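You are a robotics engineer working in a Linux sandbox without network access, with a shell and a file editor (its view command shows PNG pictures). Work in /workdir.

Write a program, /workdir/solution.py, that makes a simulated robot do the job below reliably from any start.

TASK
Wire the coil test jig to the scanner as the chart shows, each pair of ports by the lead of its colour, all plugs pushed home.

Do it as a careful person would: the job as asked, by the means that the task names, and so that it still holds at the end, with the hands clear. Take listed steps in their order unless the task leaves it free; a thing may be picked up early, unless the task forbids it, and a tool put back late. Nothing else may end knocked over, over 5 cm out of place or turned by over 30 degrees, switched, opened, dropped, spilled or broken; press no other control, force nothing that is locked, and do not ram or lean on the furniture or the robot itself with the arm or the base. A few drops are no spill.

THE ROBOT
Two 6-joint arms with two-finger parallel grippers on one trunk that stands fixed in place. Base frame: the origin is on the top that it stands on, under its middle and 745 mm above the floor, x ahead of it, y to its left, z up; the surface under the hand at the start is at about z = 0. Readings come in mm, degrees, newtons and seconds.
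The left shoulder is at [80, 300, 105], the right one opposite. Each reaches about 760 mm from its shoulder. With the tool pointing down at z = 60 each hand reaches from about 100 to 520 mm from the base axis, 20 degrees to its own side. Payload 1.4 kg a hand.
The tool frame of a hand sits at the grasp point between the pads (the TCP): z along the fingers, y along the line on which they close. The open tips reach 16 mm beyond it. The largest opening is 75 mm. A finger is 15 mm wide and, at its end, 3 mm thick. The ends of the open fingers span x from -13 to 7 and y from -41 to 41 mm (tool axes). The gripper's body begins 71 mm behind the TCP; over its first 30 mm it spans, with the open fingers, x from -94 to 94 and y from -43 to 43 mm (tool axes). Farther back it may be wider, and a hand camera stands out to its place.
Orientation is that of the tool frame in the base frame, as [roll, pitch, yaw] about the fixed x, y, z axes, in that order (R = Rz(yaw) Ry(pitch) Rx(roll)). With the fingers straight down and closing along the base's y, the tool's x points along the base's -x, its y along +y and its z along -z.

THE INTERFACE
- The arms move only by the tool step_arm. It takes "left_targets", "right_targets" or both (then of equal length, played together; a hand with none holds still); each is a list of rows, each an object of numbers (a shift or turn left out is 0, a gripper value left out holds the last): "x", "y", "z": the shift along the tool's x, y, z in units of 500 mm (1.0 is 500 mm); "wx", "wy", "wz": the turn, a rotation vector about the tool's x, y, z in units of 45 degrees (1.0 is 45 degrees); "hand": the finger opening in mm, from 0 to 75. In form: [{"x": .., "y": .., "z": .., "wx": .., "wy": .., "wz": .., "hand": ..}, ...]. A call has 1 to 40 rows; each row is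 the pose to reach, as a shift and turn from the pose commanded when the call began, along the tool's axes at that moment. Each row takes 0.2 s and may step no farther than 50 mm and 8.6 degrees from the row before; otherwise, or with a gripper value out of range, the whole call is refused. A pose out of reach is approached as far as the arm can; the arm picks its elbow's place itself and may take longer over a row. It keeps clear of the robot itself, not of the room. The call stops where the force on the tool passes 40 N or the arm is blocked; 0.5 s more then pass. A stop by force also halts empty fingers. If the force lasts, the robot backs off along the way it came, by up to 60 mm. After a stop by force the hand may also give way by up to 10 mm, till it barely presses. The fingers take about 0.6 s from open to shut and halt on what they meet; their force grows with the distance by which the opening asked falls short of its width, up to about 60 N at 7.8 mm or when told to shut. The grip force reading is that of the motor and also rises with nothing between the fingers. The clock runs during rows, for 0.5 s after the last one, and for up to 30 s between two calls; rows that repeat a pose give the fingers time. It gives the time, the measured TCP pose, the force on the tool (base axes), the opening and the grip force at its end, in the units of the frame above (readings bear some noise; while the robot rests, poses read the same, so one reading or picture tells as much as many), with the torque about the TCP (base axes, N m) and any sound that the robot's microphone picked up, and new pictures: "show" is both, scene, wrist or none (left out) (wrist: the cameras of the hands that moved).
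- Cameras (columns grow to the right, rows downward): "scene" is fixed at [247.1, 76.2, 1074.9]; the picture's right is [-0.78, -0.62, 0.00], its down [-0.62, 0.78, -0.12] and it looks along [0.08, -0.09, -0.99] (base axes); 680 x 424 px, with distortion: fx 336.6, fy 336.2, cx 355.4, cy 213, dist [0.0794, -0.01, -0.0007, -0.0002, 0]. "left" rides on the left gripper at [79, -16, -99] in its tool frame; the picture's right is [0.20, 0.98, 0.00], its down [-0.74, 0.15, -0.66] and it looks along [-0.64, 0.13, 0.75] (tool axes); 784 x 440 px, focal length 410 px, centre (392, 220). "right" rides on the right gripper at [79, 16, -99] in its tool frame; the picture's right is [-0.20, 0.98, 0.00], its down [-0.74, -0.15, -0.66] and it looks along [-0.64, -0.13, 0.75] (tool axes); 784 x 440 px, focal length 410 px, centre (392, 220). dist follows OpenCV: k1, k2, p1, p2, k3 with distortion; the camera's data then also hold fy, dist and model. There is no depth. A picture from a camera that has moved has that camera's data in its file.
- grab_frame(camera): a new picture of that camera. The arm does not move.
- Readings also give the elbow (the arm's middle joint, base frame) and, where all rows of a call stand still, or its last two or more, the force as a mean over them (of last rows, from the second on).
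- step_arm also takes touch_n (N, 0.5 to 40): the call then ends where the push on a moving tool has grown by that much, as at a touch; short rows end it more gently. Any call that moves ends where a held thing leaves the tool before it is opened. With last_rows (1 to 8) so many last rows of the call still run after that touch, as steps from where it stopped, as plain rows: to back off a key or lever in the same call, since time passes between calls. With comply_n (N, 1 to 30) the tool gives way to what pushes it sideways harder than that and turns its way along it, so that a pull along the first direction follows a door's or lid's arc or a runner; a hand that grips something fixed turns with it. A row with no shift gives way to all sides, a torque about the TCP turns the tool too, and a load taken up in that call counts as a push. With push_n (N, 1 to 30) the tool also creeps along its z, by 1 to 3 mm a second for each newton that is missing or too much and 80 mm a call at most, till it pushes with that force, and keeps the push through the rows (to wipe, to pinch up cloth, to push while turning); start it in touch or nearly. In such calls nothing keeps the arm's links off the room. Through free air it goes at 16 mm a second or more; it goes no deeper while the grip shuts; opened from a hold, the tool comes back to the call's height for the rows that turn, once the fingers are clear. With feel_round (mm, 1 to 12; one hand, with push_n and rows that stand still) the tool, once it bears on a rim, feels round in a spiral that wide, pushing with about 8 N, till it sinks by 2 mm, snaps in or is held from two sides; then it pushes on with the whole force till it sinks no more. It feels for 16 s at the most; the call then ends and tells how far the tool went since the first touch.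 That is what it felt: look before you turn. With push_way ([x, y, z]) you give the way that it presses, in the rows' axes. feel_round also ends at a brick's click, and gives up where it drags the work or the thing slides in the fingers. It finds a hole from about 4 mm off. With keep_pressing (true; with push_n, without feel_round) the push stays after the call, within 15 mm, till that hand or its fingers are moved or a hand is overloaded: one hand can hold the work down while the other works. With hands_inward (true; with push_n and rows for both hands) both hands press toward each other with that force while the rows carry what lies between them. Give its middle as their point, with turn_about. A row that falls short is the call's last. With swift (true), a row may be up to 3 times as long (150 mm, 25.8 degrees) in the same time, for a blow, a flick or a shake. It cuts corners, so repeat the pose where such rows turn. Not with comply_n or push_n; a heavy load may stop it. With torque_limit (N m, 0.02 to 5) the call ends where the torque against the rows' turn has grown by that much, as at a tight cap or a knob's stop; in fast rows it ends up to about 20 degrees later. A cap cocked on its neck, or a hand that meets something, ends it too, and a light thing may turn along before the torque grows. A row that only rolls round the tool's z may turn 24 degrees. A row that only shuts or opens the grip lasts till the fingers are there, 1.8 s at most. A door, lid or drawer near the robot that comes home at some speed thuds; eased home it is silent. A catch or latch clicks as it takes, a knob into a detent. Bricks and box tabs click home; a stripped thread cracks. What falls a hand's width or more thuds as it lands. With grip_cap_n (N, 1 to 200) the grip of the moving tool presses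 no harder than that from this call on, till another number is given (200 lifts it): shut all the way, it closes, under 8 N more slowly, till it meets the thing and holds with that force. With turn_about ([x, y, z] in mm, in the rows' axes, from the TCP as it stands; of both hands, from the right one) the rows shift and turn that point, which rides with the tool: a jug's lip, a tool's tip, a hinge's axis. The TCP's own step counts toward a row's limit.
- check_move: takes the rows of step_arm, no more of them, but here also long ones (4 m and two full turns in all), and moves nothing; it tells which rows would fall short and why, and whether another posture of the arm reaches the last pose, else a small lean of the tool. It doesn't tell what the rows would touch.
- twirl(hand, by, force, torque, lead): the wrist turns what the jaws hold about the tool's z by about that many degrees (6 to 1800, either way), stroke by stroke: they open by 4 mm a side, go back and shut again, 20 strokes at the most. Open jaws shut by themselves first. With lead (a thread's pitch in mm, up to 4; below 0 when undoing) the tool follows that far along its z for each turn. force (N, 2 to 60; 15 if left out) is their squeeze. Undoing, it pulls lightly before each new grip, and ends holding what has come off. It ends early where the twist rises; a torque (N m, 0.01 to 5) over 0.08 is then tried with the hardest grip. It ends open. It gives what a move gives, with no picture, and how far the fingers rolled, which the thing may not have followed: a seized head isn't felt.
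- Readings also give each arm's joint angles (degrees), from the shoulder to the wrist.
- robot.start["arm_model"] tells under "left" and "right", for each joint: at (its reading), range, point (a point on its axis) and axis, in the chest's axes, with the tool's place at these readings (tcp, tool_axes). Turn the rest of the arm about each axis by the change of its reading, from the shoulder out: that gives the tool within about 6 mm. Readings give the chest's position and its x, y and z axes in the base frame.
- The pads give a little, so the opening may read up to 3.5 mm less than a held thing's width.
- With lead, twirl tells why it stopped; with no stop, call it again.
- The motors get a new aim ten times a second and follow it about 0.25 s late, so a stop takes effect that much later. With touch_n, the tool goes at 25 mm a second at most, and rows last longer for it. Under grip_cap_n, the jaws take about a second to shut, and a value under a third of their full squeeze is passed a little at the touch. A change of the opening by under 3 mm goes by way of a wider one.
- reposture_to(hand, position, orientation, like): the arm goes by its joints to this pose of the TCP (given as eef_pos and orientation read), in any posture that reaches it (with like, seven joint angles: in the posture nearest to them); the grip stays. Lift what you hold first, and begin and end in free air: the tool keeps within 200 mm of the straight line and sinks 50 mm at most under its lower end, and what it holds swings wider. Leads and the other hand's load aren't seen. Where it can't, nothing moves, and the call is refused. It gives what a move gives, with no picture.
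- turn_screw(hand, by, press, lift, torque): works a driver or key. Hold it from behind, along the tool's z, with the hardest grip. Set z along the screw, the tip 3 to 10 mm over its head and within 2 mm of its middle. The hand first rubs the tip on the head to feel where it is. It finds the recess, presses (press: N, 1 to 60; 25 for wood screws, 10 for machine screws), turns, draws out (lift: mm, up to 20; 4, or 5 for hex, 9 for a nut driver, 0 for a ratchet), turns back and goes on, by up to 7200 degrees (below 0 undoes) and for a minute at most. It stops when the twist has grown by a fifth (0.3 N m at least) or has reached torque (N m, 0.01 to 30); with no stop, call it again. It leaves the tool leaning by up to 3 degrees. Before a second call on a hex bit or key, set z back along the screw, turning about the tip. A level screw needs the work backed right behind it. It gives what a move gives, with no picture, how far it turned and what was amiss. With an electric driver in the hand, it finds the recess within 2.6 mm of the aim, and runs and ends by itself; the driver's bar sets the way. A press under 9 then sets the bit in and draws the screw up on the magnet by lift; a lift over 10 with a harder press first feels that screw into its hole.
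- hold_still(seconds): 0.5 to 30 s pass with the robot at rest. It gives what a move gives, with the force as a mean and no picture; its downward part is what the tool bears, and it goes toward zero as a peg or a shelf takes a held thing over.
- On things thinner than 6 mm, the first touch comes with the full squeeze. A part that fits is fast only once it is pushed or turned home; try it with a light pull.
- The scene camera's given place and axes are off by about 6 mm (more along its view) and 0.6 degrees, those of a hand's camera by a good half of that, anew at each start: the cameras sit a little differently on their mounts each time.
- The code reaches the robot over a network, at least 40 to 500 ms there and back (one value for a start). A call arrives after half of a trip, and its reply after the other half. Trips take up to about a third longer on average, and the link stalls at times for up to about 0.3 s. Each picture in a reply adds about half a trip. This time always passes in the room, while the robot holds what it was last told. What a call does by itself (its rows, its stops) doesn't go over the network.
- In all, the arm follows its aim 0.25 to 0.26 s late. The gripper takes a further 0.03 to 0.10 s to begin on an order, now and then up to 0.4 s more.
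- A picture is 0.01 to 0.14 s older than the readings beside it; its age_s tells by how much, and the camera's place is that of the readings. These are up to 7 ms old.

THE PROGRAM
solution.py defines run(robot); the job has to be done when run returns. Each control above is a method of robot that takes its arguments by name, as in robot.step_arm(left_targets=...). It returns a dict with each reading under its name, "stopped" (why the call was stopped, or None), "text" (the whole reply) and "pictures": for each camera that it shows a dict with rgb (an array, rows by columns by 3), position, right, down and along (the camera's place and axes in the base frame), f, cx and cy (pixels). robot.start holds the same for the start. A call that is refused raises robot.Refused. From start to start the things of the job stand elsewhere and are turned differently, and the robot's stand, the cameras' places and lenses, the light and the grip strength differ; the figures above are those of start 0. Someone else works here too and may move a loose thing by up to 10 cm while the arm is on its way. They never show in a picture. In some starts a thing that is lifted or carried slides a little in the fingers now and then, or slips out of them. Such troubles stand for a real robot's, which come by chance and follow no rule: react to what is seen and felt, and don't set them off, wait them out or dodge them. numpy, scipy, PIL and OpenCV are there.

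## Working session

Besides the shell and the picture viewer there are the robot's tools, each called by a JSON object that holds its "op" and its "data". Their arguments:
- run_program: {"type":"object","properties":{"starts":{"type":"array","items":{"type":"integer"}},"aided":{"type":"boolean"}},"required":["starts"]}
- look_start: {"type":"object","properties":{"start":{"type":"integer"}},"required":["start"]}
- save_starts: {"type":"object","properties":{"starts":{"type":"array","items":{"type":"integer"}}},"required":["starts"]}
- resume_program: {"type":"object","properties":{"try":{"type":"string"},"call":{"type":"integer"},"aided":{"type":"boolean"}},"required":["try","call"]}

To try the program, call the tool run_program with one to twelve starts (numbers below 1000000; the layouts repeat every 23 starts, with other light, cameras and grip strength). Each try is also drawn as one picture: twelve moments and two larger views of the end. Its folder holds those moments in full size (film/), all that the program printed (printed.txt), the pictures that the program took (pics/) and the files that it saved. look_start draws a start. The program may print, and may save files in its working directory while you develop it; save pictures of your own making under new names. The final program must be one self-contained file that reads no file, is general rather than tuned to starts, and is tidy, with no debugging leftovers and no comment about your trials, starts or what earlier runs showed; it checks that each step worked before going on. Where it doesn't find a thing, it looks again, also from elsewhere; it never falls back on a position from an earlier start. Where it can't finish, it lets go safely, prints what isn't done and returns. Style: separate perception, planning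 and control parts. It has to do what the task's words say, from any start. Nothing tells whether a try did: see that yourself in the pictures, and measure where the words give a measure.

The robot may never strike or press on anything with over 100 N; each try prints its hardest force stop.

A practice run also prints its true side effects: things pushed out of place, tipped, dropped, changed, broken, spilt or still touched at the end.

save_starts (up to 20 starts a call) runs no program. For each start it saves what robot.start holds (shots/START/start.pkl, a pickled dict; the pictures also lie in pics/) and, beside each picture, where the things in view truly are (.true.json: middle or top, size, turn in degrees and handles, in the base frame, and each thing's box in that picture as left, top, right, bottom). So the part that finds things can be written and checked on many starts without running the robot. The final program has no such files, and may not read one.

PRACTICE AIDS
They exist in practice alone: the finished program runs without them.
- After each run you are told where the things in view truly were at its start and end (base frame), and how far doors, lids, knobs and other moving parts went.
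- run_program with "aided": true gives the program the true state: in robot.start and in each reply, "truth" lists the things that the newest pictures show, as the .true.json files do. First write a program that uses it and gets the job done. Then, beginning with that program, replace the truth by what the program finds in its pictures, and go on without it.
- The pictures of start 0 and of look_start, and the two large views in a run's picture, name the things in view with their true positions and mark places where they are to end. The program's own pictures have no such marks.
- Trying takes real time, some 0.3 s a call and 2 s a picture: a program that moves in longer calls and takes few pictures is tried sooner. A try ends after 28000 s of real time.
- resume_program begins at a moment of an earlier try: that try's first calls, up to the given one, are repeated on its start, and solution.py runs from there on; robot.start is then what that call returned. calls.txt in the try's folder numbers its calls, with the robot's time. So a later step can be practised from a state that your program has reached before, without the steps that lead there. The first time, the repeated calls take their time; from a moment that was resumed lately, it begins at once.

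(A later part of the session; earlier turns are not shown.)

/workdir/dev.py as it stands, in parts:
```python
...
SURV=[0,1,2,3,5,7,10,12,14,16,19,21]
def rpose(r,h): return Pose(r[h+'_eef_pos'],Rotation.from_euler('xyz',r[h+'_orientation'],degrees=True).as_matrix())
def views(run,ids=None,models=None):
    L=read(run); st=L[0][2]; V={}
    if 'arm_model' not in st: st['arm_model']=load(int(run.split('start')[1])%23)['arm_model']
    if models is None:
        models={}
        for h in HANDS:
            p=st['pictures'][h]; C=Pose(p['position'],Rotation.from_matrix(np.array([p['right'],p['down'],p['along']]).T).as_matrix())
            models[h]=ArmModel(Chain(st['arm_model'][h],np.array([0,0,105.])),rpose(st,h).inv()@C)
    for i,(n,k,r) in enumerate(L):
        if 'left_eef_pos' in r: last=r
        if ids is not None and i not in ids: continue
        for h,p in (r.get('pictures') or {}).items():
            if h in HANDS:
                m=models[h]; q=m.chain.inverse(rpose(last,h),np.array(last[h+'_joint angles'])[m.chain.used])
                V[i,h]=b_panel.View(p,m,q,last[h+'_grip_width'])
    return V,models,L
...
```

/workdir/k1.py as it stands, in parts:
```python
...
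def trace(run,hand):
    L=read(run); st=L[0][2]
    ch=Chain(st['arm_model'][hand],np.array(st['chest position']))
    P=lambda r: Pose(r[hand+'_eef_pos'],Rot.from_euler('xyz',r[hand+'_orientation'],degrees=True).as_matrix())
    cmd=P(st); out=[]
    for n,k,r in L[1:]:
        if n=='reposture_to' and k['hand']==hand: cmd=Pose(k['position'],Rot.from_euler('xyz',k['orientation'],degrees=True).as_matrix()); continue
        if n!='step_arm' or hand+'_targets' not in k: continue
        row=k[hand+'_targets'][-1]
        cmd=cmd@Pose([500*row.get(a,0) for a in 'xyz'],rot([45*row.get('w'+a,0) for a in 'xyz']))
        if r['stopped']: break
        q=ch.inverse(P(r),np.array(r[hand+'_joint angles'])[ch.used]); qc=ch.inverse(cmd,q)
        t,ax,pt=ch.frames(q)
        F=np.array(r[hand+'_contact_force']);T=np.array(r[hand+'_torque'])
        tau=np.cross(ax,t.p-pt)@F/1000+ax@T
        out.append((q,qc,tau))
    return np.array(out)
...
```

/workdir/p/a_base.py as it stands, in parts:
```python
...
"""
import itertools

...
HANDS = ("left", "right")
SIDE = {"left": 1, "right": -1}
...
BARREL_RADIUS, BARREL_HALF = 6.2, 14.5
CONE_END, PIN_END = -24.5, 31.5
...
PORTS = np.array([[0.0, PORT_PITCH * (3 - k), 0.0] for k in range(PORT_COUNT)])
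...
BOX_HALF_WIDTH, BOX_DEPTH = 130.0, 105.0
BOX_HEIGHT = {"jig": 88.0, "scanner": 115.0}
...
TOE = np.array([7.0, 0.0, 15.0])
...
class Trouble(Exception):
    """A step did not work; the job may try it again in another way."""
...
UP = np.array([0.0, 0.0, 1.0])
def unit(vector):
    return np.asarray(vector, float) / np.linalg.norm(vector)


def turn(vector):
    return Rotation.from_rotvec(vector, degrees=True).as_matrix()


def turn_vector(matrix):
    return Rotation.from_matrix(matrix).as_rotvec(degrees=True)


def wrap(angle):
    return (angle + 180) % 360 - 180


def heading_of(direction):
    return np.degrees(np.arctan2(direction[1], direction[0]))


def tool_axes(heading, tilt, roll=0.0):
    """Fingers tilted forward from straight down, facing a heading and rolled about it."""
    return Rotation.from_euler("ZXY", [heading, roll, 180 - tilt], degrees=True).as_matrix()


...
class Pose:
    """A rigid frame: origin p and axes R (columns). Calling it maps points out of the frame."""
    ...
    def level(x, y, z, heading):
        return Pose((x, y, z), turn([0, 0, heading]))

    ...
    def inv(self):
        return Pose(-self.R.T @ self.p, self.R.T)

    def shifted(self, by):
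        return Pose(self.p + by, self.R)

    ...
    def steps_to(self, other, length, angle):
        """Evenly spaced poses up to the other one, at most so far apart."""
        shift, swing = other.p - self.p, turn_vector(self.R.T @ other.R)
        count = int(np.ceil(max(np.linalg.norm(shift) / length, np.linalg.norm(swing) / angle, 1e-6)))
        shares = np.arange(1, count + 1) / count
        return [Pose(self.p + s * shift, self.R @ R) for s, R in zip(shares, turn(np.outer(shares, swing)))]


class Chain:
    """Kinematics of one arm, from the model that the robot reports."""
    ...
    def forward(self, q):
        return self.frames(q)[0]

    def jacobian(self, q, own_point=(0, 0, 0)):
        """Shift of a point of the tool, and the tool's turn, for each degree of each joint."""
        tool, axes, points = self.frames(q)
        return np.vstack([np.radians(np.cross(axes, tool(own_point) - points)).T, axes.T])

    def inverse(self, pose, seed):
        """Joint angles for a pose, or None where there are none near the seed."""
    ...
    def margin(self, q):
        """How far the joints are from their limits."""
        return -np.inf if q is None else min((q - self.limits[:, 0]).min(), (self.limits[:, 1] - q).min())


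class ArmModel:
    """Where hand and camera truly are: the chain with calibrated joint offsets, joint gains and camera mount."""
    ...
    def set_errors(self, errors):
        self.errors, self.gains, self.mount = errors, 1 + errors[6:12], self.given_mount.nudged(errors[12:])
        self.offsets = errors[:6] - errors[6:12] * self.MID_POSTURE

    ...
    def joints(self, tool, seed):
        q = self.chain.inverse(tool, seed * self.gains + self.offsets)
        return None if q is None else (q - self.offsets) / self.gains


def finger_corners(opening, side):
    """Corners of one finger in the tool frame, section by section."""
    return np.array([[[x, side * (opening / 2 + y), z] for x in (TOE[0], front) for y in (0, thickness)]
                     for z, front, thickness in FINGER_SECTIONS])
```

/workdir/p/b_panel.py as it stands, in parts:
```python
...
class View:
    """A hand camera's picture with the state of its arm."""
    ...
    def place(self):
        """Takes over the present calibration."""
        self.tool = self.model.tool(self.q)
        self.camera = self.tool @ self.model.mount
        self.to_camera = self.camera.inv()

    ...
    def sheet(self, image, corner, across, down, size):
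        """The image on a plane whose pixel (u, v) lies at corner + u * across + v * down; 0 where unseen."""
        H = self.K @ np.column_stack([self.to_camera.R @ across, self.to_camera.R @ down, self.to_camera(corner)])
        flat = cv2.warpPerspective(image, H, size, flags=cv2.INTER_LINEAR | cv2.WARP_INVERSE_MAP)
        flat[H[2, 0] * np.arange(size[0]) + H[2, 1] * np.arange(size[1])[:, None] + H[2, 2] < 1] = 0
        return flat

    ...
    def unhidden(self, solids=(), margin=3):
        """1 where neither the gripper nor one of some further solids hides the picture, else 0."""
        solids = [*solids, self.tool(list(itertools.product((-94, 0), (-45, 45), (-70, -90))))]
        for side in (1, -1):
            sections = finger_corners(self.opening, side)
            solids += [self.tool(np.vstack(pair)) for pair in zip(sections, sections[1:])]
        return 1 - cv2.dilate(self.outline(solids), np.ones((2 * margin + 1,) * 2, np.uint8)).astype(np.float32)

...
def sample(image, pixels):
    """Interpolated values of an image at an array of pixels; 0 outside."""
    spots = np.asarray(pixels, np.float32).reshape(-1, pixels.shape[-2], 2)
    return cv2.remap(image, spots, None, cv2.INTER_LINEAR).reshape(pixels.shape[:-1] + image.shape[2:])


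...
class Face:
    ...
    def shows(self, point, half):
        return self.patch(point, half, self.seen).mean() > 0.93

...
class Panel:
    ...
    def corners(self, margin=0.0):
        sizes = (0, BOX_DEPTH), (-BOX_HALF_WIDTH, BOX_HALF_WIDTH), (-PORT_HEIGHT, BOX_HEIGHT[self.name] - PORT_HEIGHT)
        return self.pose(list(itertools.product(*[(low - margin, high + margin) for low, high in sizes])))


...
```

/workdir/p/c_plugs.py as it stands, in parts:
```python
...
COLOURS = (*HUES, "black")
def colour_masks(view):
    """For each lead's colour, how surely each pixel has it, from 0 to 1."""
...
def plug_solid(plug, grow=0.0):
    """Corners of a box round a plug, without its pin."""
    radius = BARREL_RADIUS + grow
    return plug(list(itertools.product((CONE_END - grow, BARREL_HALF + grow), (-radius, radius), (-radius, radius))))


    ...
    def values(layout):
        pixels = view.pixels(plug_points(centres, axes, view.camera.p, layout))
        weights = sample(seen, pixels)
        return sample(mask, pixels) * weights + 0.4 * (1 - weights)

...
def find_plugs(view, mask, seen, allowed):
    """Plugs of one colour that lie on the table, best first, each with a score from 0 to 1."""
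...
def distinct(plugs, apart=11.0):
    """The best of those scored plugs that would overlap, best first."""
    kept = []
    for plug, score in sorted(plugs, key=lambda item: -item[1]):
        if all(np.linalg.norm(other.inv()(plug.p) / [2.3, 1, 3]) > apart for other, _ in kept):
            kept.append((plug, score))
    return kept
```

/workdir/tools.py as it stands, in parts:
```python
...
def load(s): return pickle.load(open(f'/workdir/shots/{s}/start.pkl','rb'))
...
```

View /workdir/v/a.png

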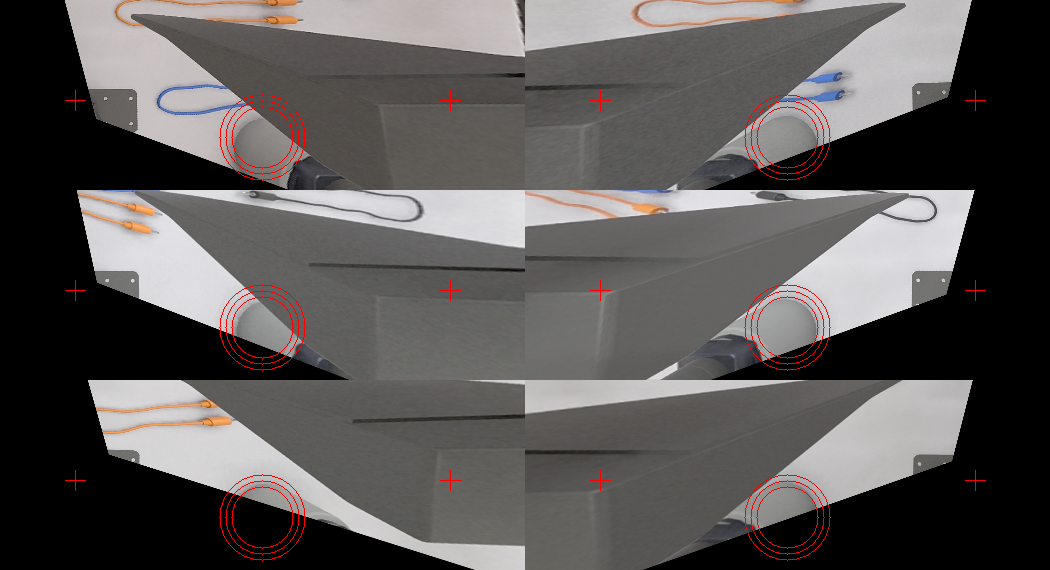

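```bash
cd /workdir; cat > p/e_scene.py <<'E'
from d_chart import *


# ---------------------------------------------------------------------------------------------
# Perception: what is known of the table
# ---------------------------------------------------------------------------------------------

class Scene:
    """The boxes, the plugs that are seated, the plugs that lie loose and where cables cover the table."""

    MAP_CORNER, MAP_CELL, MAP_SIZE = np.array([0.0, -500.0, 2.0]), 2.0, (280, 500)

    def __init__(self):
        self.panels, self.wiring = {}, {}
        self.seated = set()
        self.loose = {colour: [] for colour in COLOURS}
        self.cables = {colour: np.full(self.MAP_SIZE[::-1], 0.1, np.float32) for colour in COLOURS}

    def open_ends(self, colour):
        return [box for box in BOX_HEIGHT if (colour, box) not in self.seated]

    def home(self, colour, box):
        """The pose of a plug that is pushed home in the port that the chart gives it."""
        return self.panels[box].pose @ Pose(PORTS[self.wiring[colour][box]] - [BARREL_HALF, 0, 0])

    def free_table(self, points):
        """Which points lie within the work area and clear of the boxes and the robot's feet."""
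        x, y, _ = points.T
        free = (x > 20) & (x < 540) & (np.abs(y) < 480) & (np.hypot(x, y) > 52) & ((x > 102) | (np.abs(y) < 190))
        for panel in self.panels.values():
            depth, across, _ = panel.pose.inv()(points).T
            free &= (depth < -2) | (np.abs(across) > BOX_HALF_WIDTH + 2)
        return free

    def plugs_in(self, view, colour, masks):
        """The loose plugs of a colour that a view shows."""
        solids = [plug_solid(self.home(colour, box), 6) for box in BOX_HEIGHT if (colour, box) in self.seated]
        if colour == "black":
            solids += [panel.corners() for panel in self.panels.values()]
        found = find_plugs(view, masks[colour], view.unhidden(solids), self.free_table)
        return [(plug, score) for plug, score in found if score > 0.55 and self.free_table(plug.p[None])[0]]

    def map_cables(self, view, masks):
        """Enters what a view shows of the table, as far as it shows it sharply, into the maps of the cables."""
        flat = lambda image: view.sheet(image, self.MAP_CORNER, [self.MAP_CELL, 0, 0], [0, self.MAP_CELL, 0], self.MAP_SIZE)
        rows, columns = np.mgrid[:self.MAP_SIZE[1], :self.MAP_SIZE[0]] * self.MAP_CELL
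        away = np.hypot(columns + self.MAP_CORNER[0] - view.camera.p[0], rows + self.MAP_CORNER[1] - view.camera.p[1])
        shown = (flat(view.unhidden()) > 0.99) & (away < 2.1 * view.camera.p[2])
        for colour, mask in masks.items():
            self.cables[colour][shown] = flat(mask if colour != "black" else mask ** 3)[shown]

    def cover(self, points, but=None):
        """How much of some places on the table is covered by leads, from 0 to 1."""
        cells = (points[..., :2] - self.MAP_CORNER[:2]) / self.MAP_CELL
        return sample(np.max([cables for colour, cables in self.cables.items() if colour != but], axis=0), cells).mean(axis=-1)

    def survey(self, views, afresh=True):
        """Brings the loose plugs and the cables up to date."""
        found = {colour: [] if afresh else self.loose[colour] for colour in COLOURS}
        for view in views:
            masks = colour_masks(view)
            self.map_cables(view, masks)
            for colour in self.wiring:
                if self.open_ends(colour):
                    plugs = self.plugs_in(view, colour, masks)
                    found[colour] += [(plug, score - np.linalg.norm(plug.p - view.camera.p) / 5000) for plug, score in plugs]
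        self.loose = {colour: distinct(plugs, 16)[:len(self.open_ends(colour))] for colour, plugs in found.items()}
E
cat > p/d_chart.py <<'E'
from c_plugs import *
FIXED={"red":(0,1),"yellow":(1,3),"blue":(2,0),"green":(3,5),"orange":(4,2),"purple":(5,4),"black":(6,6)} #dev
E
cat > p/f_plan.py <<'E'
from e_scene import *


# ---------------------------------------------------------------------------------------------
# Planning
# ---------------------------------------------------------------------------------------------

GRIP_TILT, GRIP_OPENING = 42.0, 24.0
"""With this tilt the camera clears the table at the pick and the gripper clears the boxes at the ports."""
TRAVEL_HEIGHT = 72.0


def grip_pose(tilt=GRIP_TILT, roll=0.0, reverse=False, slide=0.0):
    """The tool's pose in the frame of a plug that lies on the table, with the fingertips just on the table."""
    R = tool_axes(180 * reverse, tilt, roll)
    tips = finger_corners(GRIP_OPENING - 4, 1)[0] @ R.T, finger_corners(GRIP_OPENING - 4, -1)[0] @ R.T
    lowest = np.min(tips, axis=(0, 1))[2]
    middle = R @ (TOE if tilt > 25 else TOE - [5, 0, 0])
    height = max(middle[2] - lowest, 0) - BARREL_RADIUS
    along = slide - 6 * (tilt == GRIP_TILT)
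    return Pose(np.array([along, -height * np.tan(np.radians(roll)) * (-1) ** reverse, height]) - middle, R)


def gripper_points(hand):
    """Points on the outside of the gripper and its camera, in the tool frame."""
    fingers = [finger_corners(GRIP_OPENING, side).reshape(-1, 3) for side in (1, -1)]
    body = [[47 * np.cos(a) - 45, 47 * np.sin(a), z] for a in np.radians(range(0, 360, 30)) for z in (-71, -100, -135, -180)]
    camera = list(itertools.product((74, 104), np.array([-16, 16]) - 16 * SIDE[hand], (-130, -100)))
    return np.vstack([*fingers, body, camera])


class Planner:
    """Poses and ways for one arm that are within its reach and clear of the things round it."""

    def __init__(self, arm, other, scene):
        self.arm, self.other, self.scene = arm, other, scene
        self.points = gripper_points(arm.hand)

    def reach(self, tool, seed=None, margin=3.0):
        """Joint angles for a pose of the tool, or None."""
        chain = self.arm.model.chain
        if seed is None:
            bearing = heading_of(tool([-45, 0, -200]) - chain.points[0])
            seed = np.array([-bearing, 20, 90, 40, 90, np.clip(wrap(heading_of(tool.R[:, 1]) - 90 - bearing), -90, 90)])
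        q = self.arm.model.joints(tool, seed)
        return q if chain.margin(q) >= margin else None

    def clearance(self, tool, held=None):
        """The least distance of the gripper, and of a plug in it, from boxes, seated plugs and the robot."""
        points = tool(self.points if held is None else np.vstack([self.points, held([[PIN_END, 0, 0], [0, 0, 0]])]))
        x, y, z = points.T
        gaps = [np.hypot(x, y) - np.where(z < 90, 50, 35), np.hypot(x - 60, np.abs(y) - 300) - 60 + np.maximum(z - 150, 0)]
        for panel in self.scene.panels.values():
            low, high = panel.pose.inv()(panel.corners())[[0, -1]]
            beyond = np.abs(panel.pose.inv()(points) - (low + high) / 2) - (high - low) / 2
            gaps.append(np.linalg.norm(np.maximum(beyond, 0), axis=1) + np.minimum(beyond.max(axis=1), 0))
        for end in self.scene.seated:
            local = self.scene.home(*end).inv()(points)
            local[:, 0] -= np.clip(local[:, 0], CONE_END - 10, BARREL_HALF)
            gaps.append(np.linalg.norm(local, axis=1) - BARREL_RADIUS)
        gaps.append(np.linalg.norm(points - self.other.tool([-10, 0, -80])[None], axis=1) - 105)
        return np.min(gaps)

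    def fits(self, tool, clear, rise=40.0):
        """Whether the tool can come down to a pose from above, that far clear of things."""
        poses = [tool.shifted(UP * height) for height in (0, rise / 2, rise)]
        if min(self.clearance(pose) for pose in poses) < clear:
            return False
        q = self.reach(tool)
        return q is not None and self.reach(poses[-1], q) is not None

    def line(self, q, goal, length=12.0):
        """Joint angles along a straight line from a posture to a pose of the tool, or None."""
        way = [q]
        for pose in self.arm.model.tool(q).steps_to(goal, length, 5.0):
            way.append(self.reach(pose, way[-1], margin=0.5))
            if way[-1] is None:
                return None
        return way[1:]

    def raised(self, q):
        """The way straight up from a posture to the height at which the hand travels."""
        tool = self.arm.model.tool(q)
        rise = TRAVEL_HEIGHT - tool(self.points)[:, 2].min()
        for share, back in ((1, 0), (1, 20), (0.7, 0), (0.7, 30), (0.4, 0)) if rise > 3 else ():
            goal = tool.shifted(UP * rise * share - back * unit(tool.R[:, 2] * [1, 1, 0] + 1e-6))
            way = self.line(q, goal, 25.0)
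            if way and self.clearance(goal) > min(self.clearance(tool), 10) - 3:
                return way
        return []

    def route(self, goal, held=None):
        """Joint angles along a way to a pose: up, across and down."""
        end = self.reach(goal, margin=1.0)
        if end is None:
            raise Trouble("a pose is out of reach")
        up, down = [self.arm.q] + self.raised(self.arm.q), self.raised(end)[::-1] + [end]
        ends = [self.arm.model.tool(q) for q in (up[-1], down[0])]
        floor = min(TRAVEL_HEIGHT, *(tool(self.points)[:, 2].min() for tool in ends)) - 10
        needed = min(15, *(self.clearance(tool, held) - 2 for tool in ends))
        ways = []
        for dx, dz in ((0, 0), (0, 25), (-40, 15), (40, 15), (-80, 25), (80, 25), (0, 60), (-60, 60), (-130, 40), (130, 40)):
            between = [up[-1] + share * (down[0] - up[-1]) for share in (0.15, 0.5, 0.85)]
            between = [self.reach(self.arm.model.tool(q).shifted([dx, 0, dz]), q, margin=1.0) for q in between]
            if all(q is not None for q in between):
                way = subdivided([up[-1], *between, down[0]], 4.0)
                tools = [self.arm.model.tool(q) for q in way]
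                spare = min(min(self.clearance(tool, held) - needed, tool(self.points)[:, 2].min() - floor) for tool in tools)
                ways.append((spare, way))
                if spare >= 0:
                    break
        spare, way = max(ways, key=lambda item: item[0], default=(-np.inf, None))
        if spare < -10:
            raise Trouble("there is no clear way")
        return up[1:] + way + down[1:]

    def look_pose(self, point, heading):
        """A pose from which the camera looks steeply down on a point, facing a heading if it can."""
        for swing in (0, -25, 25, -50, 50, -80, 80, -120, 120, 180):
            for tilt, back, height in ((10, 40, 88), (22, 50, 88), (22, 85, 100)):
                R = tool_axes(heading + swing, tilt)
                tool = Pose(point * [1, 1, 0] + turn(UP * (heading + swing)) @ [-back, 0, height], R)
                if self.clearance(tool) > 12 and self.reach(tool) is not None:
                    return tool
        return None

    def can_insert(self, colour, box):
        tool = self.scene.home(colour, box) @ Pose((12, 0, 0)) @ grip_pose()
        return self.reach(tool, margin=4.0) is not None and self.reach(tool.shifted(UP * 35)) is not None

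    def can_pick(self, plug, grip):
        return self.fits(plug @ grip, 4.0)


def subdivided(way, angle):
    """A way through postures in steps of at most that many degrees of any joint; the first is left out."""
    steps = []
    for first, last in zip(way, way[1:]):
        steps += list(np.linspace(first, last, int(np.abs(last - first).max() / angle) + 2)[1:])
    return steps


def patch_of(along, across):
    return np.array([[x, y, 0.0] for x in along for y in across])


FINGER_ROOM = patch_of(np.arange(-7, 8, 2), [-15, -13, -11, 11, 13, 15])
BARREL_TOP = patch_of(np.arange(-16, 17, 2), [-3, 0, 3])
STAGE_ROOM = patch_of(np.arange(-34, 41, 4), np.arange(-24, 25, 4))
OTHER_GRIPS = [grip_pose(tilt, roll, reverse) for roll in (0, 18, -18) for reverse in (False, True) for tilt in (GRIP_TILT, 20, 0)]


class Step:
    """What to do with a loose plug: plug it into a box, or lay it at a better place."""

    def __init__(self, hand, colour, plug, grip, box=None, stage=None):
        self.hand, self.colour, self.plug, self.grip, self.box, self.stage = hand, colour, plug, grip, box, stage


def best_slide(scene, plug):
    """Where along a plug the fingers meet the fewest cables, and how covered that place is."""
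    slides = np.array([0, -2.0, 2.0])
    covers = scene.cover(plug(FINGER_ROOM + np.outer(slides - 6, [1, 0, 0])[:, None]))
    best = np.argmin(covers + 0.01 * np.abs(slides))
    return slides[best], covers[best]


def stages(scene, colour, plug):
    """Places to lay a plug down, the clearest and nearest first."""
    poses = [Pose.level(x, y, BARREL_RADIUS, heading) for x in range(180, 341, 20) for y in range(-200, 201, 25)
             for heading in (0, -20, 20, -45, 45, -70, 70, -100, 100)]
    for box in set(BOX_HEIGHT) - set(scene.open_ends(colour)):
        tail = scene.home(colour, box)([CONE_END, 0, 0])
        poses = [pose for pose in poses if np.linalg.norm(pose([CONE_END - 30, 0, 0]) - tail) < 370]
    places = np.array([pose(STAGE_ROOM) for pose in poses])
    costs = 12 * scene.cover(places, but=colour) + 4 * scene.cover(places)
    costs += [np.linalg.norm(pose.p - plug.p) / 600 + abs(pose.heading) / 100 + abs(pose.p[0] - 260) / 500 for pose in poses]
    return [poses[k] for k in np.argsort(costs)]


def plan_direct(planners, scene, colour, plug):
    """A step in which one arm picks a plug up and plugs it in, or None."""
    grip = grip_pose(slide=best_slide(scene, plug)[0])
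    for hand in sorted(HANDS, key=lambda hand: SIDE[hand] * (plug.heading - plug.p[1] / 4)):
        planner = planners[hand]
        boxes = sorted(scene.open_ends(colour), key=lambda box: -SIDE[hand] * scene.home(colour, box).p[1])
        boxes = [box for box in boxes if planner.can_insert(colour, box)]
        if boxes and planner.can_pick(plug, grip):
            return Step(hand, colour, plug, grip, box=boxes[0])
    return None


def plan_move(planners, scene, colour, plug):
    """A step that lays a plug where it can be picked up for a port, or else for a further move; or None."""
    inserters = [planner for planner in planners.values() if any(planner.can_insert(colour, box) for box in scene.open_ends(colour))]
    hands = sorted(HANDS, key=lambda hand: SIDE[hand] * (plug.heading - plug.p[1] / 4))
    picks = list(itertools.islice(((hand, grip) for grip in OTHER_GRIPS for hand in hands if planners[hand].can_pick(plug, grip)), 3))
    places = stages(scene, colour, plug)[:500] if picks else []
    for takers, swing in ((inserters, 15), (planners.values(), 0)):
        for hand, grip in picks:
            for stage in places:
                within_wrist = abs(wrap(heading_of((stage @ grip).R[:, 1]) - 90 + 45 * SIDE[hand])) < 110
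                if within_wrist and planners[hand].fits(stage @ grip, 15.0) and any(
                        all(taker.fits(stage @ Pose.level(0, 0, 0, by) @ grip_pose(), 15.0) for by in {-swing, swing}) for taker in takers):
                    return Step(hand, colour, plug, grip, stage=stage)
    return None


def plan_step(planners, scene, colour, plug):
    return plan_direct(planners, scene, colour, plug) or plan_move(planners, scene, colour, plug)


def ranked_plugs(scene, setbacks):
    """The loose plugs: leads that are begun first, then those that lie free and near the boxes."""
    def cost(colour, plug, score):
        covered = scene.cover(plug(BARREL_TOP)[None], but=colour)[0] + best_slide(scene, plug)[1]
        begun = len(scene.open_ends(colour)) == 1
        return 5 * covered - plug.p[0] / 150 - 2.5 * begun - 4 * min(score, 0.75) + 1.2 * setbacks[colour]

    plugs = [(colour, plug, score) for colour, found in scene.loose.items() for plug, score in found]
    return [item[:2] for item in sorted(plugs, key=lambda item: cost(*item))]
E
cat > p/g_control.py <<'E'
from f_plan import *


# ---------------------------------------------------------------------------------------------
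# Control: the arms
# ---------------------------------------------------------------------------------------------

def read_pose(reply, hand):
    return Pose(reply[hand + "_eef_pos"], Rotation.from_euler("xyz", reply[hand + "_orientation"], degrees=True).as_matrix())


class Arm:
    """One arm. Its joints are soft and stick, so each is aimed beyond its goal by a lead that is learnt as it moves."""

    STIFFNESS = np.radians([80, 80, 80, 10, 10, 10]) * 1000
    """N mm for each degree by which a joint is held off its aim."""

    def __init__(self, robot, hand):
        self.robot, self.hand = robot, hand
        start, picture = robot.start, robot.start["pictures"][hand]
        camera = Pose(picture["position"], Rotation.from_matrix(np.transpose([picture["right"], picture["down"], picture["along"]])).as_matrix())
        self.model = ArmModel(Chain(start["arm_model"][hand], np.array(start["chest position"])), read_pose(start, hand).inv() @ camera)
        self.leads = np.array([[-1], [1]]) * [0.35, 1.0, 1.0, 0.95, 0.8, 0.6]
        self.going = np.zeros(6)
        self.note(start)
        self.command = self.reading

    def note(self, reply):
        self.reading = read_pose(reply, self.hand)
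        rough = np.array(reply[self.hand + "_joint angles"])[self.model.chain.used]
        exact = self.model.chain.inverse(self.reading, rough)
        self.q = rough if exact is None else exact
        self.opening, self.force = reply[self.hand + "_grip_width"], np.array(reply[self.hand + "_contact_force"])
        self.heard = str(reply.get("heard") or "")
        self.picture = (reply.get("pictures") or {}).get(self.hand)

    @property
    def tool(self):
        return self.model.tool(self.q)

    def view(self):
        """The picture that came with the last move, or else a new one."""
        return View(self.picture or self.robot.grab_frame(camera=self.hand)["pictures"][self.hand], self.model, self.q, self.opening)

    def take_up(self):
        """Makes the place where the arm has come to a stop the one from which it is commanded."""
        self.command = self.reading
        angles = Rotation.from_matrix(self.reading.R).as_euler("xyz", degrees=True)
        with contextlib.suppress(self.robot.Refused):
            self.note(self.robot.reposture_to(hand=self.hand, position=self.reading.p.tolist(), orientation=angles.tolist()))

    def lead(self, motion):
        """By how much the aims have to lie beyond the joints' goals for a motion; joints that stay are held midway."""
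        return self.leads.mean(axis=0) + np.clip(motion / 0.06, -1, 1) * (self.leads[1] - self.leads[0]) / 2

    def aims_for(self, way):
        aims = [goal + self.lead(goal - before) for before, goal in zip([self.q] + way, way)]
        return aims + [aims[-1], aims[-1], way[-1] + self.lead(np.zeros(6))]

    def learn(self, before, goal):
        """Corrects the leads from where the joints came to rest after a free move from before to goal."""
        motion = goal - before
        self.going = np.where(np.abs(motion) > 0.06, np.sign(motion), self.going)
        for joint in np.nonzero(np.abs(motion) > 0.2)[0]:
            self.leads[int(motion[joint] > 0), joint] += 0.6 * np.clip(goal[joint] - self.q[joint], -0.5, 0.5)

    def poses_for(self, aims, pace):
        """The commanded poses, one for each row, that go through some aims at a pace in mm a row."""
        poses = [self.command]
        for aim in aims:
            poses += poses[-1].steps_to(self.model.chain.forward(aim), pace, min(8.3, 3 + pace / 7))
        return poses[1:]

    def rows_for(self, poses, opening):
        rows = []
        for pose in poses:
            step = self.command.inv() @ pose
            rows.append(dict(zip(("x", "y", "z", "wx", "wy", "wz"), np.r_[step.p / 500, turn_vector(step.R) / 45].tolist())))
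            if opening is not None:
                rows[-1]["hand"] = float(opening)
        self.command = poses[-1]
        return rows

    def send(self, aims, opening=None, look=False, pace=40):
        play({self: aims}, opening, look, pace)

    def follow(self, way, opening=None, look=False, pace=40):
        """Moves through free air along a list of postures."""
        before = ([self.q] + way)[-2]
        self.send(self.aims_for(way), opening, look, pace)
        self.learn(before, way[-1])

    def grip(self, opening, look=False):
        self.send([self.q + self.lead(np.zeros(6))] * 5, opening, look)

    def correction(self, point, goal, slack=1.0):
        """The posture that brings a point of the tool to where it is at a goal pose. Joints that would have to
        turn back by only a little stay where they are, and the others make up for them."""
        weights = np.r_[1, 1, 1, np.full(3, 0.6 / slack)]
        J = self.model.chain.jacobian(self.q * self.model.gains + self.model.offsets, point) * self.model.gains * weights[:, None]
        miss = np.r_[goal(point) - self.tool(point), turn_vector(goal.R @ self.tool.R.T)] * weights
        free = np.ones(6, bool)
        for _ in range(4):
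            motion = np.zeros(6)
            motion[free] = np.linalg.solve(J[:, free].T @ J[:, free] + 0.05 * np.eye(free.sum()), J[:, free].T @ miss)
            idle = free & (np.abs(motion) < np.where(motion * self.going < 0, [0.06, 0.1, 0.1, 0.45, 0.45, 0.6], 0.06))
            if not idle.any() or idle.sum() == free.sum():
                break
            free &= ~idle
        return self.q + motion

    def give(self, point, force):
        """By how much the joints yield when a point of the tool pushes with a force."""
        return np.degrees(self.model.chain.jacobian(self.q, point)[:3].T @ force) / self.STIFFNESS


def play(aims, opening=None, look=False, pace=40):
    """Sends one or both arms through their lists of aims."""
    poses = {arm: arm.poses_for(way, pace) for arm, way in aims.items()}
    count = max(map(len, poses.values()))
    robot = next(iter(aims)).robot
    for first in range(0, count, 40):
        last = min(first + 40, count)
        rows = {arm.hand + "_targets": arm.rows_for([way[min(k, len(way) - 1)] for k in range(first, last)], opening) for arm, way in poses.items()}
        try:
            reply = robot.step_arm(**rows, show="wrist" if look and last == count else "none")
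        except robot.Refused as refusal:
            reply = {**robot.hold_still(seconds=0.5), "stopped": refusal}
        for arm in aims:
            arm.note(reply)
        if reply["stopped"]:
            for arm in aims:
                arm.take_up()
            raise Trouble(f"a move was stopped: {reply['stopped']}")
E
sed -i 's/^import itertools/import collections\nimport contextlib\nimport itertools/' p/a_base.py
cat > t15.py <<'E'
from dev import *
from g_control import *
import time
np.set_printoptions(precision=1)
for t,r,rv in ((42,0,0),(20,0,0),(0,0,0),(0,18,0),(20,18,1)):
    g=grip_pose(t,r,rv); print(t,r,rv,g.p,g(TOE),g.inv().p, g([[0,0,0],[0,0,15]]))
class R: 
    class Refused(Exception): pass
for s in (0,12,21,10):
    V,M,P=survey(s,ids=(1,2,3)); r=R(); r.start=load(s); A={h:Arm(r,h) for h in HANDS}
    sc=Scene(); sc.panels=P; sc.wiring={c:dict(jig=a,scanner=b) for c,(a,b) in FIXED.items()}
    PL={h:Planner(A[h],A[o],sc) for h,o in zip(HANDS,HANDS[::-1])}
    for h in HANDS: A[h].model.set_errors(M[h].errors); A[h].q=PL[h].reach(Pose((270,330*SIDE[h],190),tool_axes(-90*SIDE[h],20))); print(A[h].q)
    t=time.time(); sc.survey(list(V.values())); print(s,'survey',time.time()-t)
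    for c,p in ranked_plugs(sc,collections.Counter()):
        t=time.time(); st=plan_step(PL,sc,c,p); t1=time.time()
        if st: w=PL[st.hand].route(PL[st.hand].look_pose(p.p,p.heading))
        print('  ',c,p.p[:2],round(p.heading),st and (st.hand,st.box,st.stage and (st.stage.p[:2],st.stage.heading)),len(w),'%.2f %.2f'%(t1-t,time.time()-t1))
E
export OMP_NUM_THREADS=1; python t15.py
```

```text
42 0 0 [-10.8   0.    9.6] [-6.   0.  -6.2] [-1.6  0.  14.4] [[-10.8   0.    9.6]
 [ -0.8   0.   -1.5]]
20 0 0 [-3.3  0.  10.3] [-4.7  0.  -6.2] [ 0.5  0.  10.8] [[-3.3  0.  10.3]
 [ 1.9  0.  -3.8]]
0 0 0 [2.  0.  8.8] [-5.   0.  -6.2] [2.  0.  8.8] [[ 2.   0.   8.8]
 [ 2.   0.  -6.2]]
0 18 0 [ 2.  -3.9 12.1] [-5.   0.7 -2.2] [ 2.  -0.  12.7] [[ 2.  -3.9 12.1]
 [ 2.   0.7 -2.2]]
20 18 1 [ 3.3  4.4 13.5] [ 4.7 -0.7 -2.2] [ 1.8  0.  14.5] [[ 3.3  4.4 13.5]
 [-1.9  0.   0.1]]
None
None
0 survey 1.201866865158081Traceback (most recent call last):
  File "/workdir/t15.py", line 16, in <module>
    t=time.time(); st=plan_step(PL,sc,c,p); t1=time.time()
                      ~~~~~~~~~^^^^^^^^^^^
  File "/workdir/p/f_plan.py", line 210, in plan_step
    return plan_direct(planners, scene, colour, plug) or plan_move(planners, scene, colour, plug)
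           ~~~~~~~~~~~^^^^^^^^^^^^^^^^^^^^^^^^^^^^^^^
  File "/workdir/p/f_plan.py", line 188, in plan_direct
    if boxes and planner.can_pick(plug, grip):
                 ~~~~~~~~~~~~~~~~^^^^^^^^^^^^
  File "/workdir/p/f_plan.py", line 132, in can_pick
    return self.fits(plug @ grip, 4.0)
           ~~~~~~~~~^^^^^^^^^^^^^^^^^^
  File "/workdir/p/f_plan.py", line 67, in fits
    if min(self.clearance(pose) for pose in poses) < clear:
       ~~~^^^^^^^^^^^^^^^^^^^^^^^^^^^^^^^^^^^^^^^^
  File "/workdir/p/f_plan.py", line 67, in <genexpr>
    if min(self.clearance(pose) for pose in poses) < clear:
           ~~~~~~~~~~~~~~^^^^^^
  File "/workdir/p/f_plan.py", line 61, in clearance
    gaps.append(np.linalg.norm(points - self.other.tool([-10, 0, -80])[None], axis=1) - 105)
                                        ^^^^^^^^^^^^^^^
  File "/workdir/p/g_control.py", line 39, in tool
    return self.model.tool(self.q)
           ~~~~~~~~~~~~~~~^^^^^^^^
  File "/workdir/p/a_base.py", line 193, in tool
    return self.chain.forward(q * self.gains + self.offsets)
                              ~~^~~~~~~~~~~~
TypeError: unsupported operand type(s) for *: 'NoneType' and 'float'
```

```bash
cd /workdir; ls; ls p runs; wc -l p/*; cat p/a_base.py
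```

```text
base0.py
cal.pkl
cams4.pkl
dev.py
g0.py
g1.py
g2.py
g3.py
g4.py
k0.py
k1.py
k2.py
k3.py
p
pics
runs
shots
sight.pkl
solution.py
src
start0
t1.py
t10.py
t11.py
t12.py
t13.py
t14.py
t15.py
t2.py
t3.py
t4.py
t5.py
t6.py
t7.py
t8.py
t9.py
tools.py
v
p:
a_base.py
b_panel.py
c_plugs.py
d_chart.py
e_scene.py
f_plan.py
g_control.py

runs:
003_start0
004_start1
005_start4
006_start4
007_start4
008_start4
009_start4
010_start4
011_start4
012_start4
013_start4
014_start4
015_start0
015_start1
015_start10
015_start12
015_start14
015_start16
015_start19
015_start2
015_start21
015_start3
015_start5
015_start7
016_start0
016_start10
016_start16
016_start2
  203 p/a_base.py
  329 p/b_panel.py
  133 p/c_plugs.py
    2 p/d_chart.py
   67 p/e_scene.py
  221 p/f_plan.py
  134 p/g_control.py
 1089 total
"""Wires the coil test jig to the scanner as the wiring chart shows.

Parts: geometry, perception, planning, control and the job. Lengths are in mm, angles in
degrees and forces in N; places are in the base frame unless a name says otherwise.
"""
import collections
import contextlib
import itertools

import cv2
import numpy as np
from scipy.optimize import linear_sum_assignment
from scipy.spatial.transform import Rotation

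cv2.setNumThreads(1)

HANDS = ("left", "right")
SIDE = {"left": 1, "right": -1}

# A plug, along its axis from the middle of the barrel toward the pin.
BARREL_RADIUS, BARREL_HALF = 6.2, 14.5
CONE_END, PIN_END = -24.5, 31.5

# A front panel. Its frame lies in the middle port, with x into the box and z up.
PORT_HEIGHT, PORT_PITCH, PORT_COUNT = 42.0, 34.0, 7
PORTS = np.array([[0.0, PORT_PITCH * (3 - k), 0.0] for k in range(PORT_COUNT)])
LABEL_RISE = 19.5
BOX_HALF_WIDTH, BOX_DEPTH = 130.0, 105.0
BOX_HEIGHT = {"jig": 88.0, "scanner": 115.0}

# The gripper, in its tool frame. The toe is the corner of the fingertip that the camera sees.
TOE = np.array([7.0, 0.0, 15.0])
FINGER_SECTIONS = [(15, -4, 3), (-3, -19, 7), (-22, -38, 13), (-36, -56, 19), (-45, -75, 24), (-49, -94, 26), (-71, -94, 26)]
"""Sections of a finger: z, the x of its front edge and its thickness. The rear edge is straight."""


class Trouble(Exception):
    """A step did not work; the job may try it again in another way."""


# ---------------------------------------------------------------------------------------------
# Geometry
# ---------------------------------------------------------------------------------------------

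UP = np.array([0.0, 0.0, 1.0])


def unit(vector):
    return np.asarray(vector, float) / np.linalg.norm(vector)


def turn(vector):
    return Rotation.from_rotvec(vector, degrees=True).as_matrix()


def turn_vector(matrix):
    return Rotation.from_matrix(matrix).as_rotvec(degrees=True)


def wrap(angle):
    return (angle + 180) % 360 - 180


def heading_of(direction):
    return np.degrees(np.arctan2(direction[1], direction[0]))


def tool_axes(heading, tilt, roll=0.0):
    """Fingers tilted forward from straight down, facing a heading and rolled about it."""
    return Rotation.from_euler("ZXY", [heading, roll, 180 - tilt], degrees=True).as_matrix()


def robust_fit(misses, spread, start=None, rounds=4, outlier=2.0):
    """Parameters, expected within a spread of zero, that make the misses (in units of their noise) small."""
    spread = np.asarray(spread, float)
    x = np.zeros(len(spread)) if start is None else start / spread
    for _ in range(rounds):
        now = misses(x * spread)
        J = np.column_stack([(misses((x + nudge) * spread) - now) / 1e-4 for nudge in np.eye(len(x)) * 1e-4])
        weights = np.ones(len(now))
        for _ in range(6):
            step = np.linalg.solve(J.T * weights @ J + np.eye(len(x)), -J.T * weights @ now - x)
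            weights = 1 / (1 + ((now + J @ step) / outlier) ** 2)
        x = x + step
    return x * spread


class Pose:
    """A rigid frame: origin p and axes R (columns). Calling it maps points out of the frame."""

    def __init__(self, p=(0, 0, 0), R=None):
        self.p = np.array(p, float)
        self.R = np.eye(3) if R is None else np.array(R, float)

    @staticmethod
    def level(x, y, z, heading):
        return Pose((x, y, z), turn([0, 0, heading]))

    @staticmethod
    def placing(own_point, at, R):
        """The frame with axes R that has one of its own points at a given place."""
        return Pose(np.asarray(at, float) - R @ own_point, R)

    @property
    def heading(self):
        return heading_of(self.R[:, 0])

    def __matmul__(self, other):
        return Pose(self.p + self.R @ other.p, self.R @ other.R)

    def __call__(self, points):
        return np.asarray(points, float) @ self.R.T + self.p

    def inv(self):
        return Pose(-self.R.T @ self.p, self.R.T)

    def shifted(self, by):
        return Pose(self.p + by, self.R)

    def nudged(self, change):
        """Shifted and turned by six numbers, along and about its own axes."""
        return self @ Pose(change[:3], turn(change[3:]))

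    def steps_to(self, other, length, angle):
        """Evenly spaced poses up to the other one, at most so far apart."""
        shift, swing = other.p - self.p, turn_vector(self.R.T @ other.R)
        count = int(np.ceil(max(np.linalg.norm(shift) / length, np.linalg.norm(swing) / angle, 1e-6)))
        shares = np.arange(1, count + 1) / count
        return [Pose(self.p + s * shift, self.R @ R) for s, R in zip(shares, turn(np.outer(shares, swing)))]


class Chain:
    """Kinematics of one arm, from the model that the robot reports."""

    def __init__(self, model, chest):
        self.used = [j for j, axis in enumerate(model["axis"]) if np.any(axis)]
        self.at, self.limits, points, axes = (np.array(model[key], float)[self.used] for key in ("at", "range", "point", "axis"))
        self.axes = axes / np.linalg.norm(axes, axis=1, keepdims=True)
        self.points = points + chest
        self.tool = Pose(np.add(model["tcp"], chest), Rotation.from_matrix(np.transpose(model["tool_axes"])).as_matrix())

    def frames(self, q):
        """The tool's pose, each joint's axis and a point on each axis."""
        R, p = np.eye(3), np.zeros(3)
        axes, points = np.empty((6, 3)), np.empty((6, 3))
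        for j, swing in enumerate(turn(self.axes * (q - self.at)[:, None])):
            axes[j], points[j] = R @ self.axes[j], R @ self.points[j] + p
            R = R @ swing
            p = points[j] - R @ self.points[j]
        return Pose(p, R) @ self.tool, axes, points

    def forward(self, q):
        return self.frames(q)[0]

    def jacobian(self, q, own_point=(0, 0, 0)):
        """Shift of a point of the tool, and the tool's turn, for each degree of each joint."""
        tool, axes, points = self.frames(q)
        return np.vstack([np.radians(np.cross(axes, tool(own_point) - points)).T, axes.T])

    def inverse(self, pose, seed):
        """Joint angles for a pose, or None where there are none near the seed."""
        q = np.array(seed, float)
        for _ in range(25):
            now, axes, points = self.frames(q)
            miss = np.r_[pose.p - now.p, 3 * turn_vector(pose.R @ now.R.T)]
            if np.abs(miss).max() < 0.01:
                return q
            J = np.vstack([np.radians(np.cross(axes, now.p - points)).T, 3 * axes.T])
            step = np.linalg.solve(J.T @ J + 1e-3 * np.eye(6), J.T @ miss)
            q += step / max(1.0, np.abs(step).max() / 30)
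        return None

    def margin(self, q):
        """How far the joints are from their limits."""
        return -np.inf if q is None else min((q - self.limits[:, 0]).min(), (self.limits[:, 1] - q).min())


class ArmModel:
    """Where hand and camera truly are: the chain with calibrated joint offsets, joint gains and camera mount."""

    SPREAD = np.repeat([2.2, 0.02, 2.2, 0.25], [6, 6, 3, 3])
    MID_POSTURE = np.array([0, 10, 95, 50, 90, 0])

    def __init__(self, chain, mount):
        self.chain, self.given_mount = chain, mount
        self.set_errors(np.zeros(len(self.SPREAD)))

    def set_errors(self, errors):
        self.errors, self.gains, self.mount = errors, 1 + errors[6:12], self.given_mount.nudged(errors[12:])
        self.offsets = errors[:6] - errors[6:12] * self.MID_POSTURE

    def tool(self, q):
        return self.chain.forward(q * self.gains + self.offsets)

    def joints(self, tool, seed):
        q = self.chain.inverse(tool, seed * self.gains + self.offsets)
        return None if q is None else (q - self.offsets) / self.gains


def finger_corners(opening, side):
    """Corners of one finger in the tool frame, section by section."""
    return np.array([[[x, side * (opening / 2 + y), z] for x in (TOE[0], front) for y in (0, thickness)]
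                     for z, front, thickness in FINGER_SECTIONS])
```

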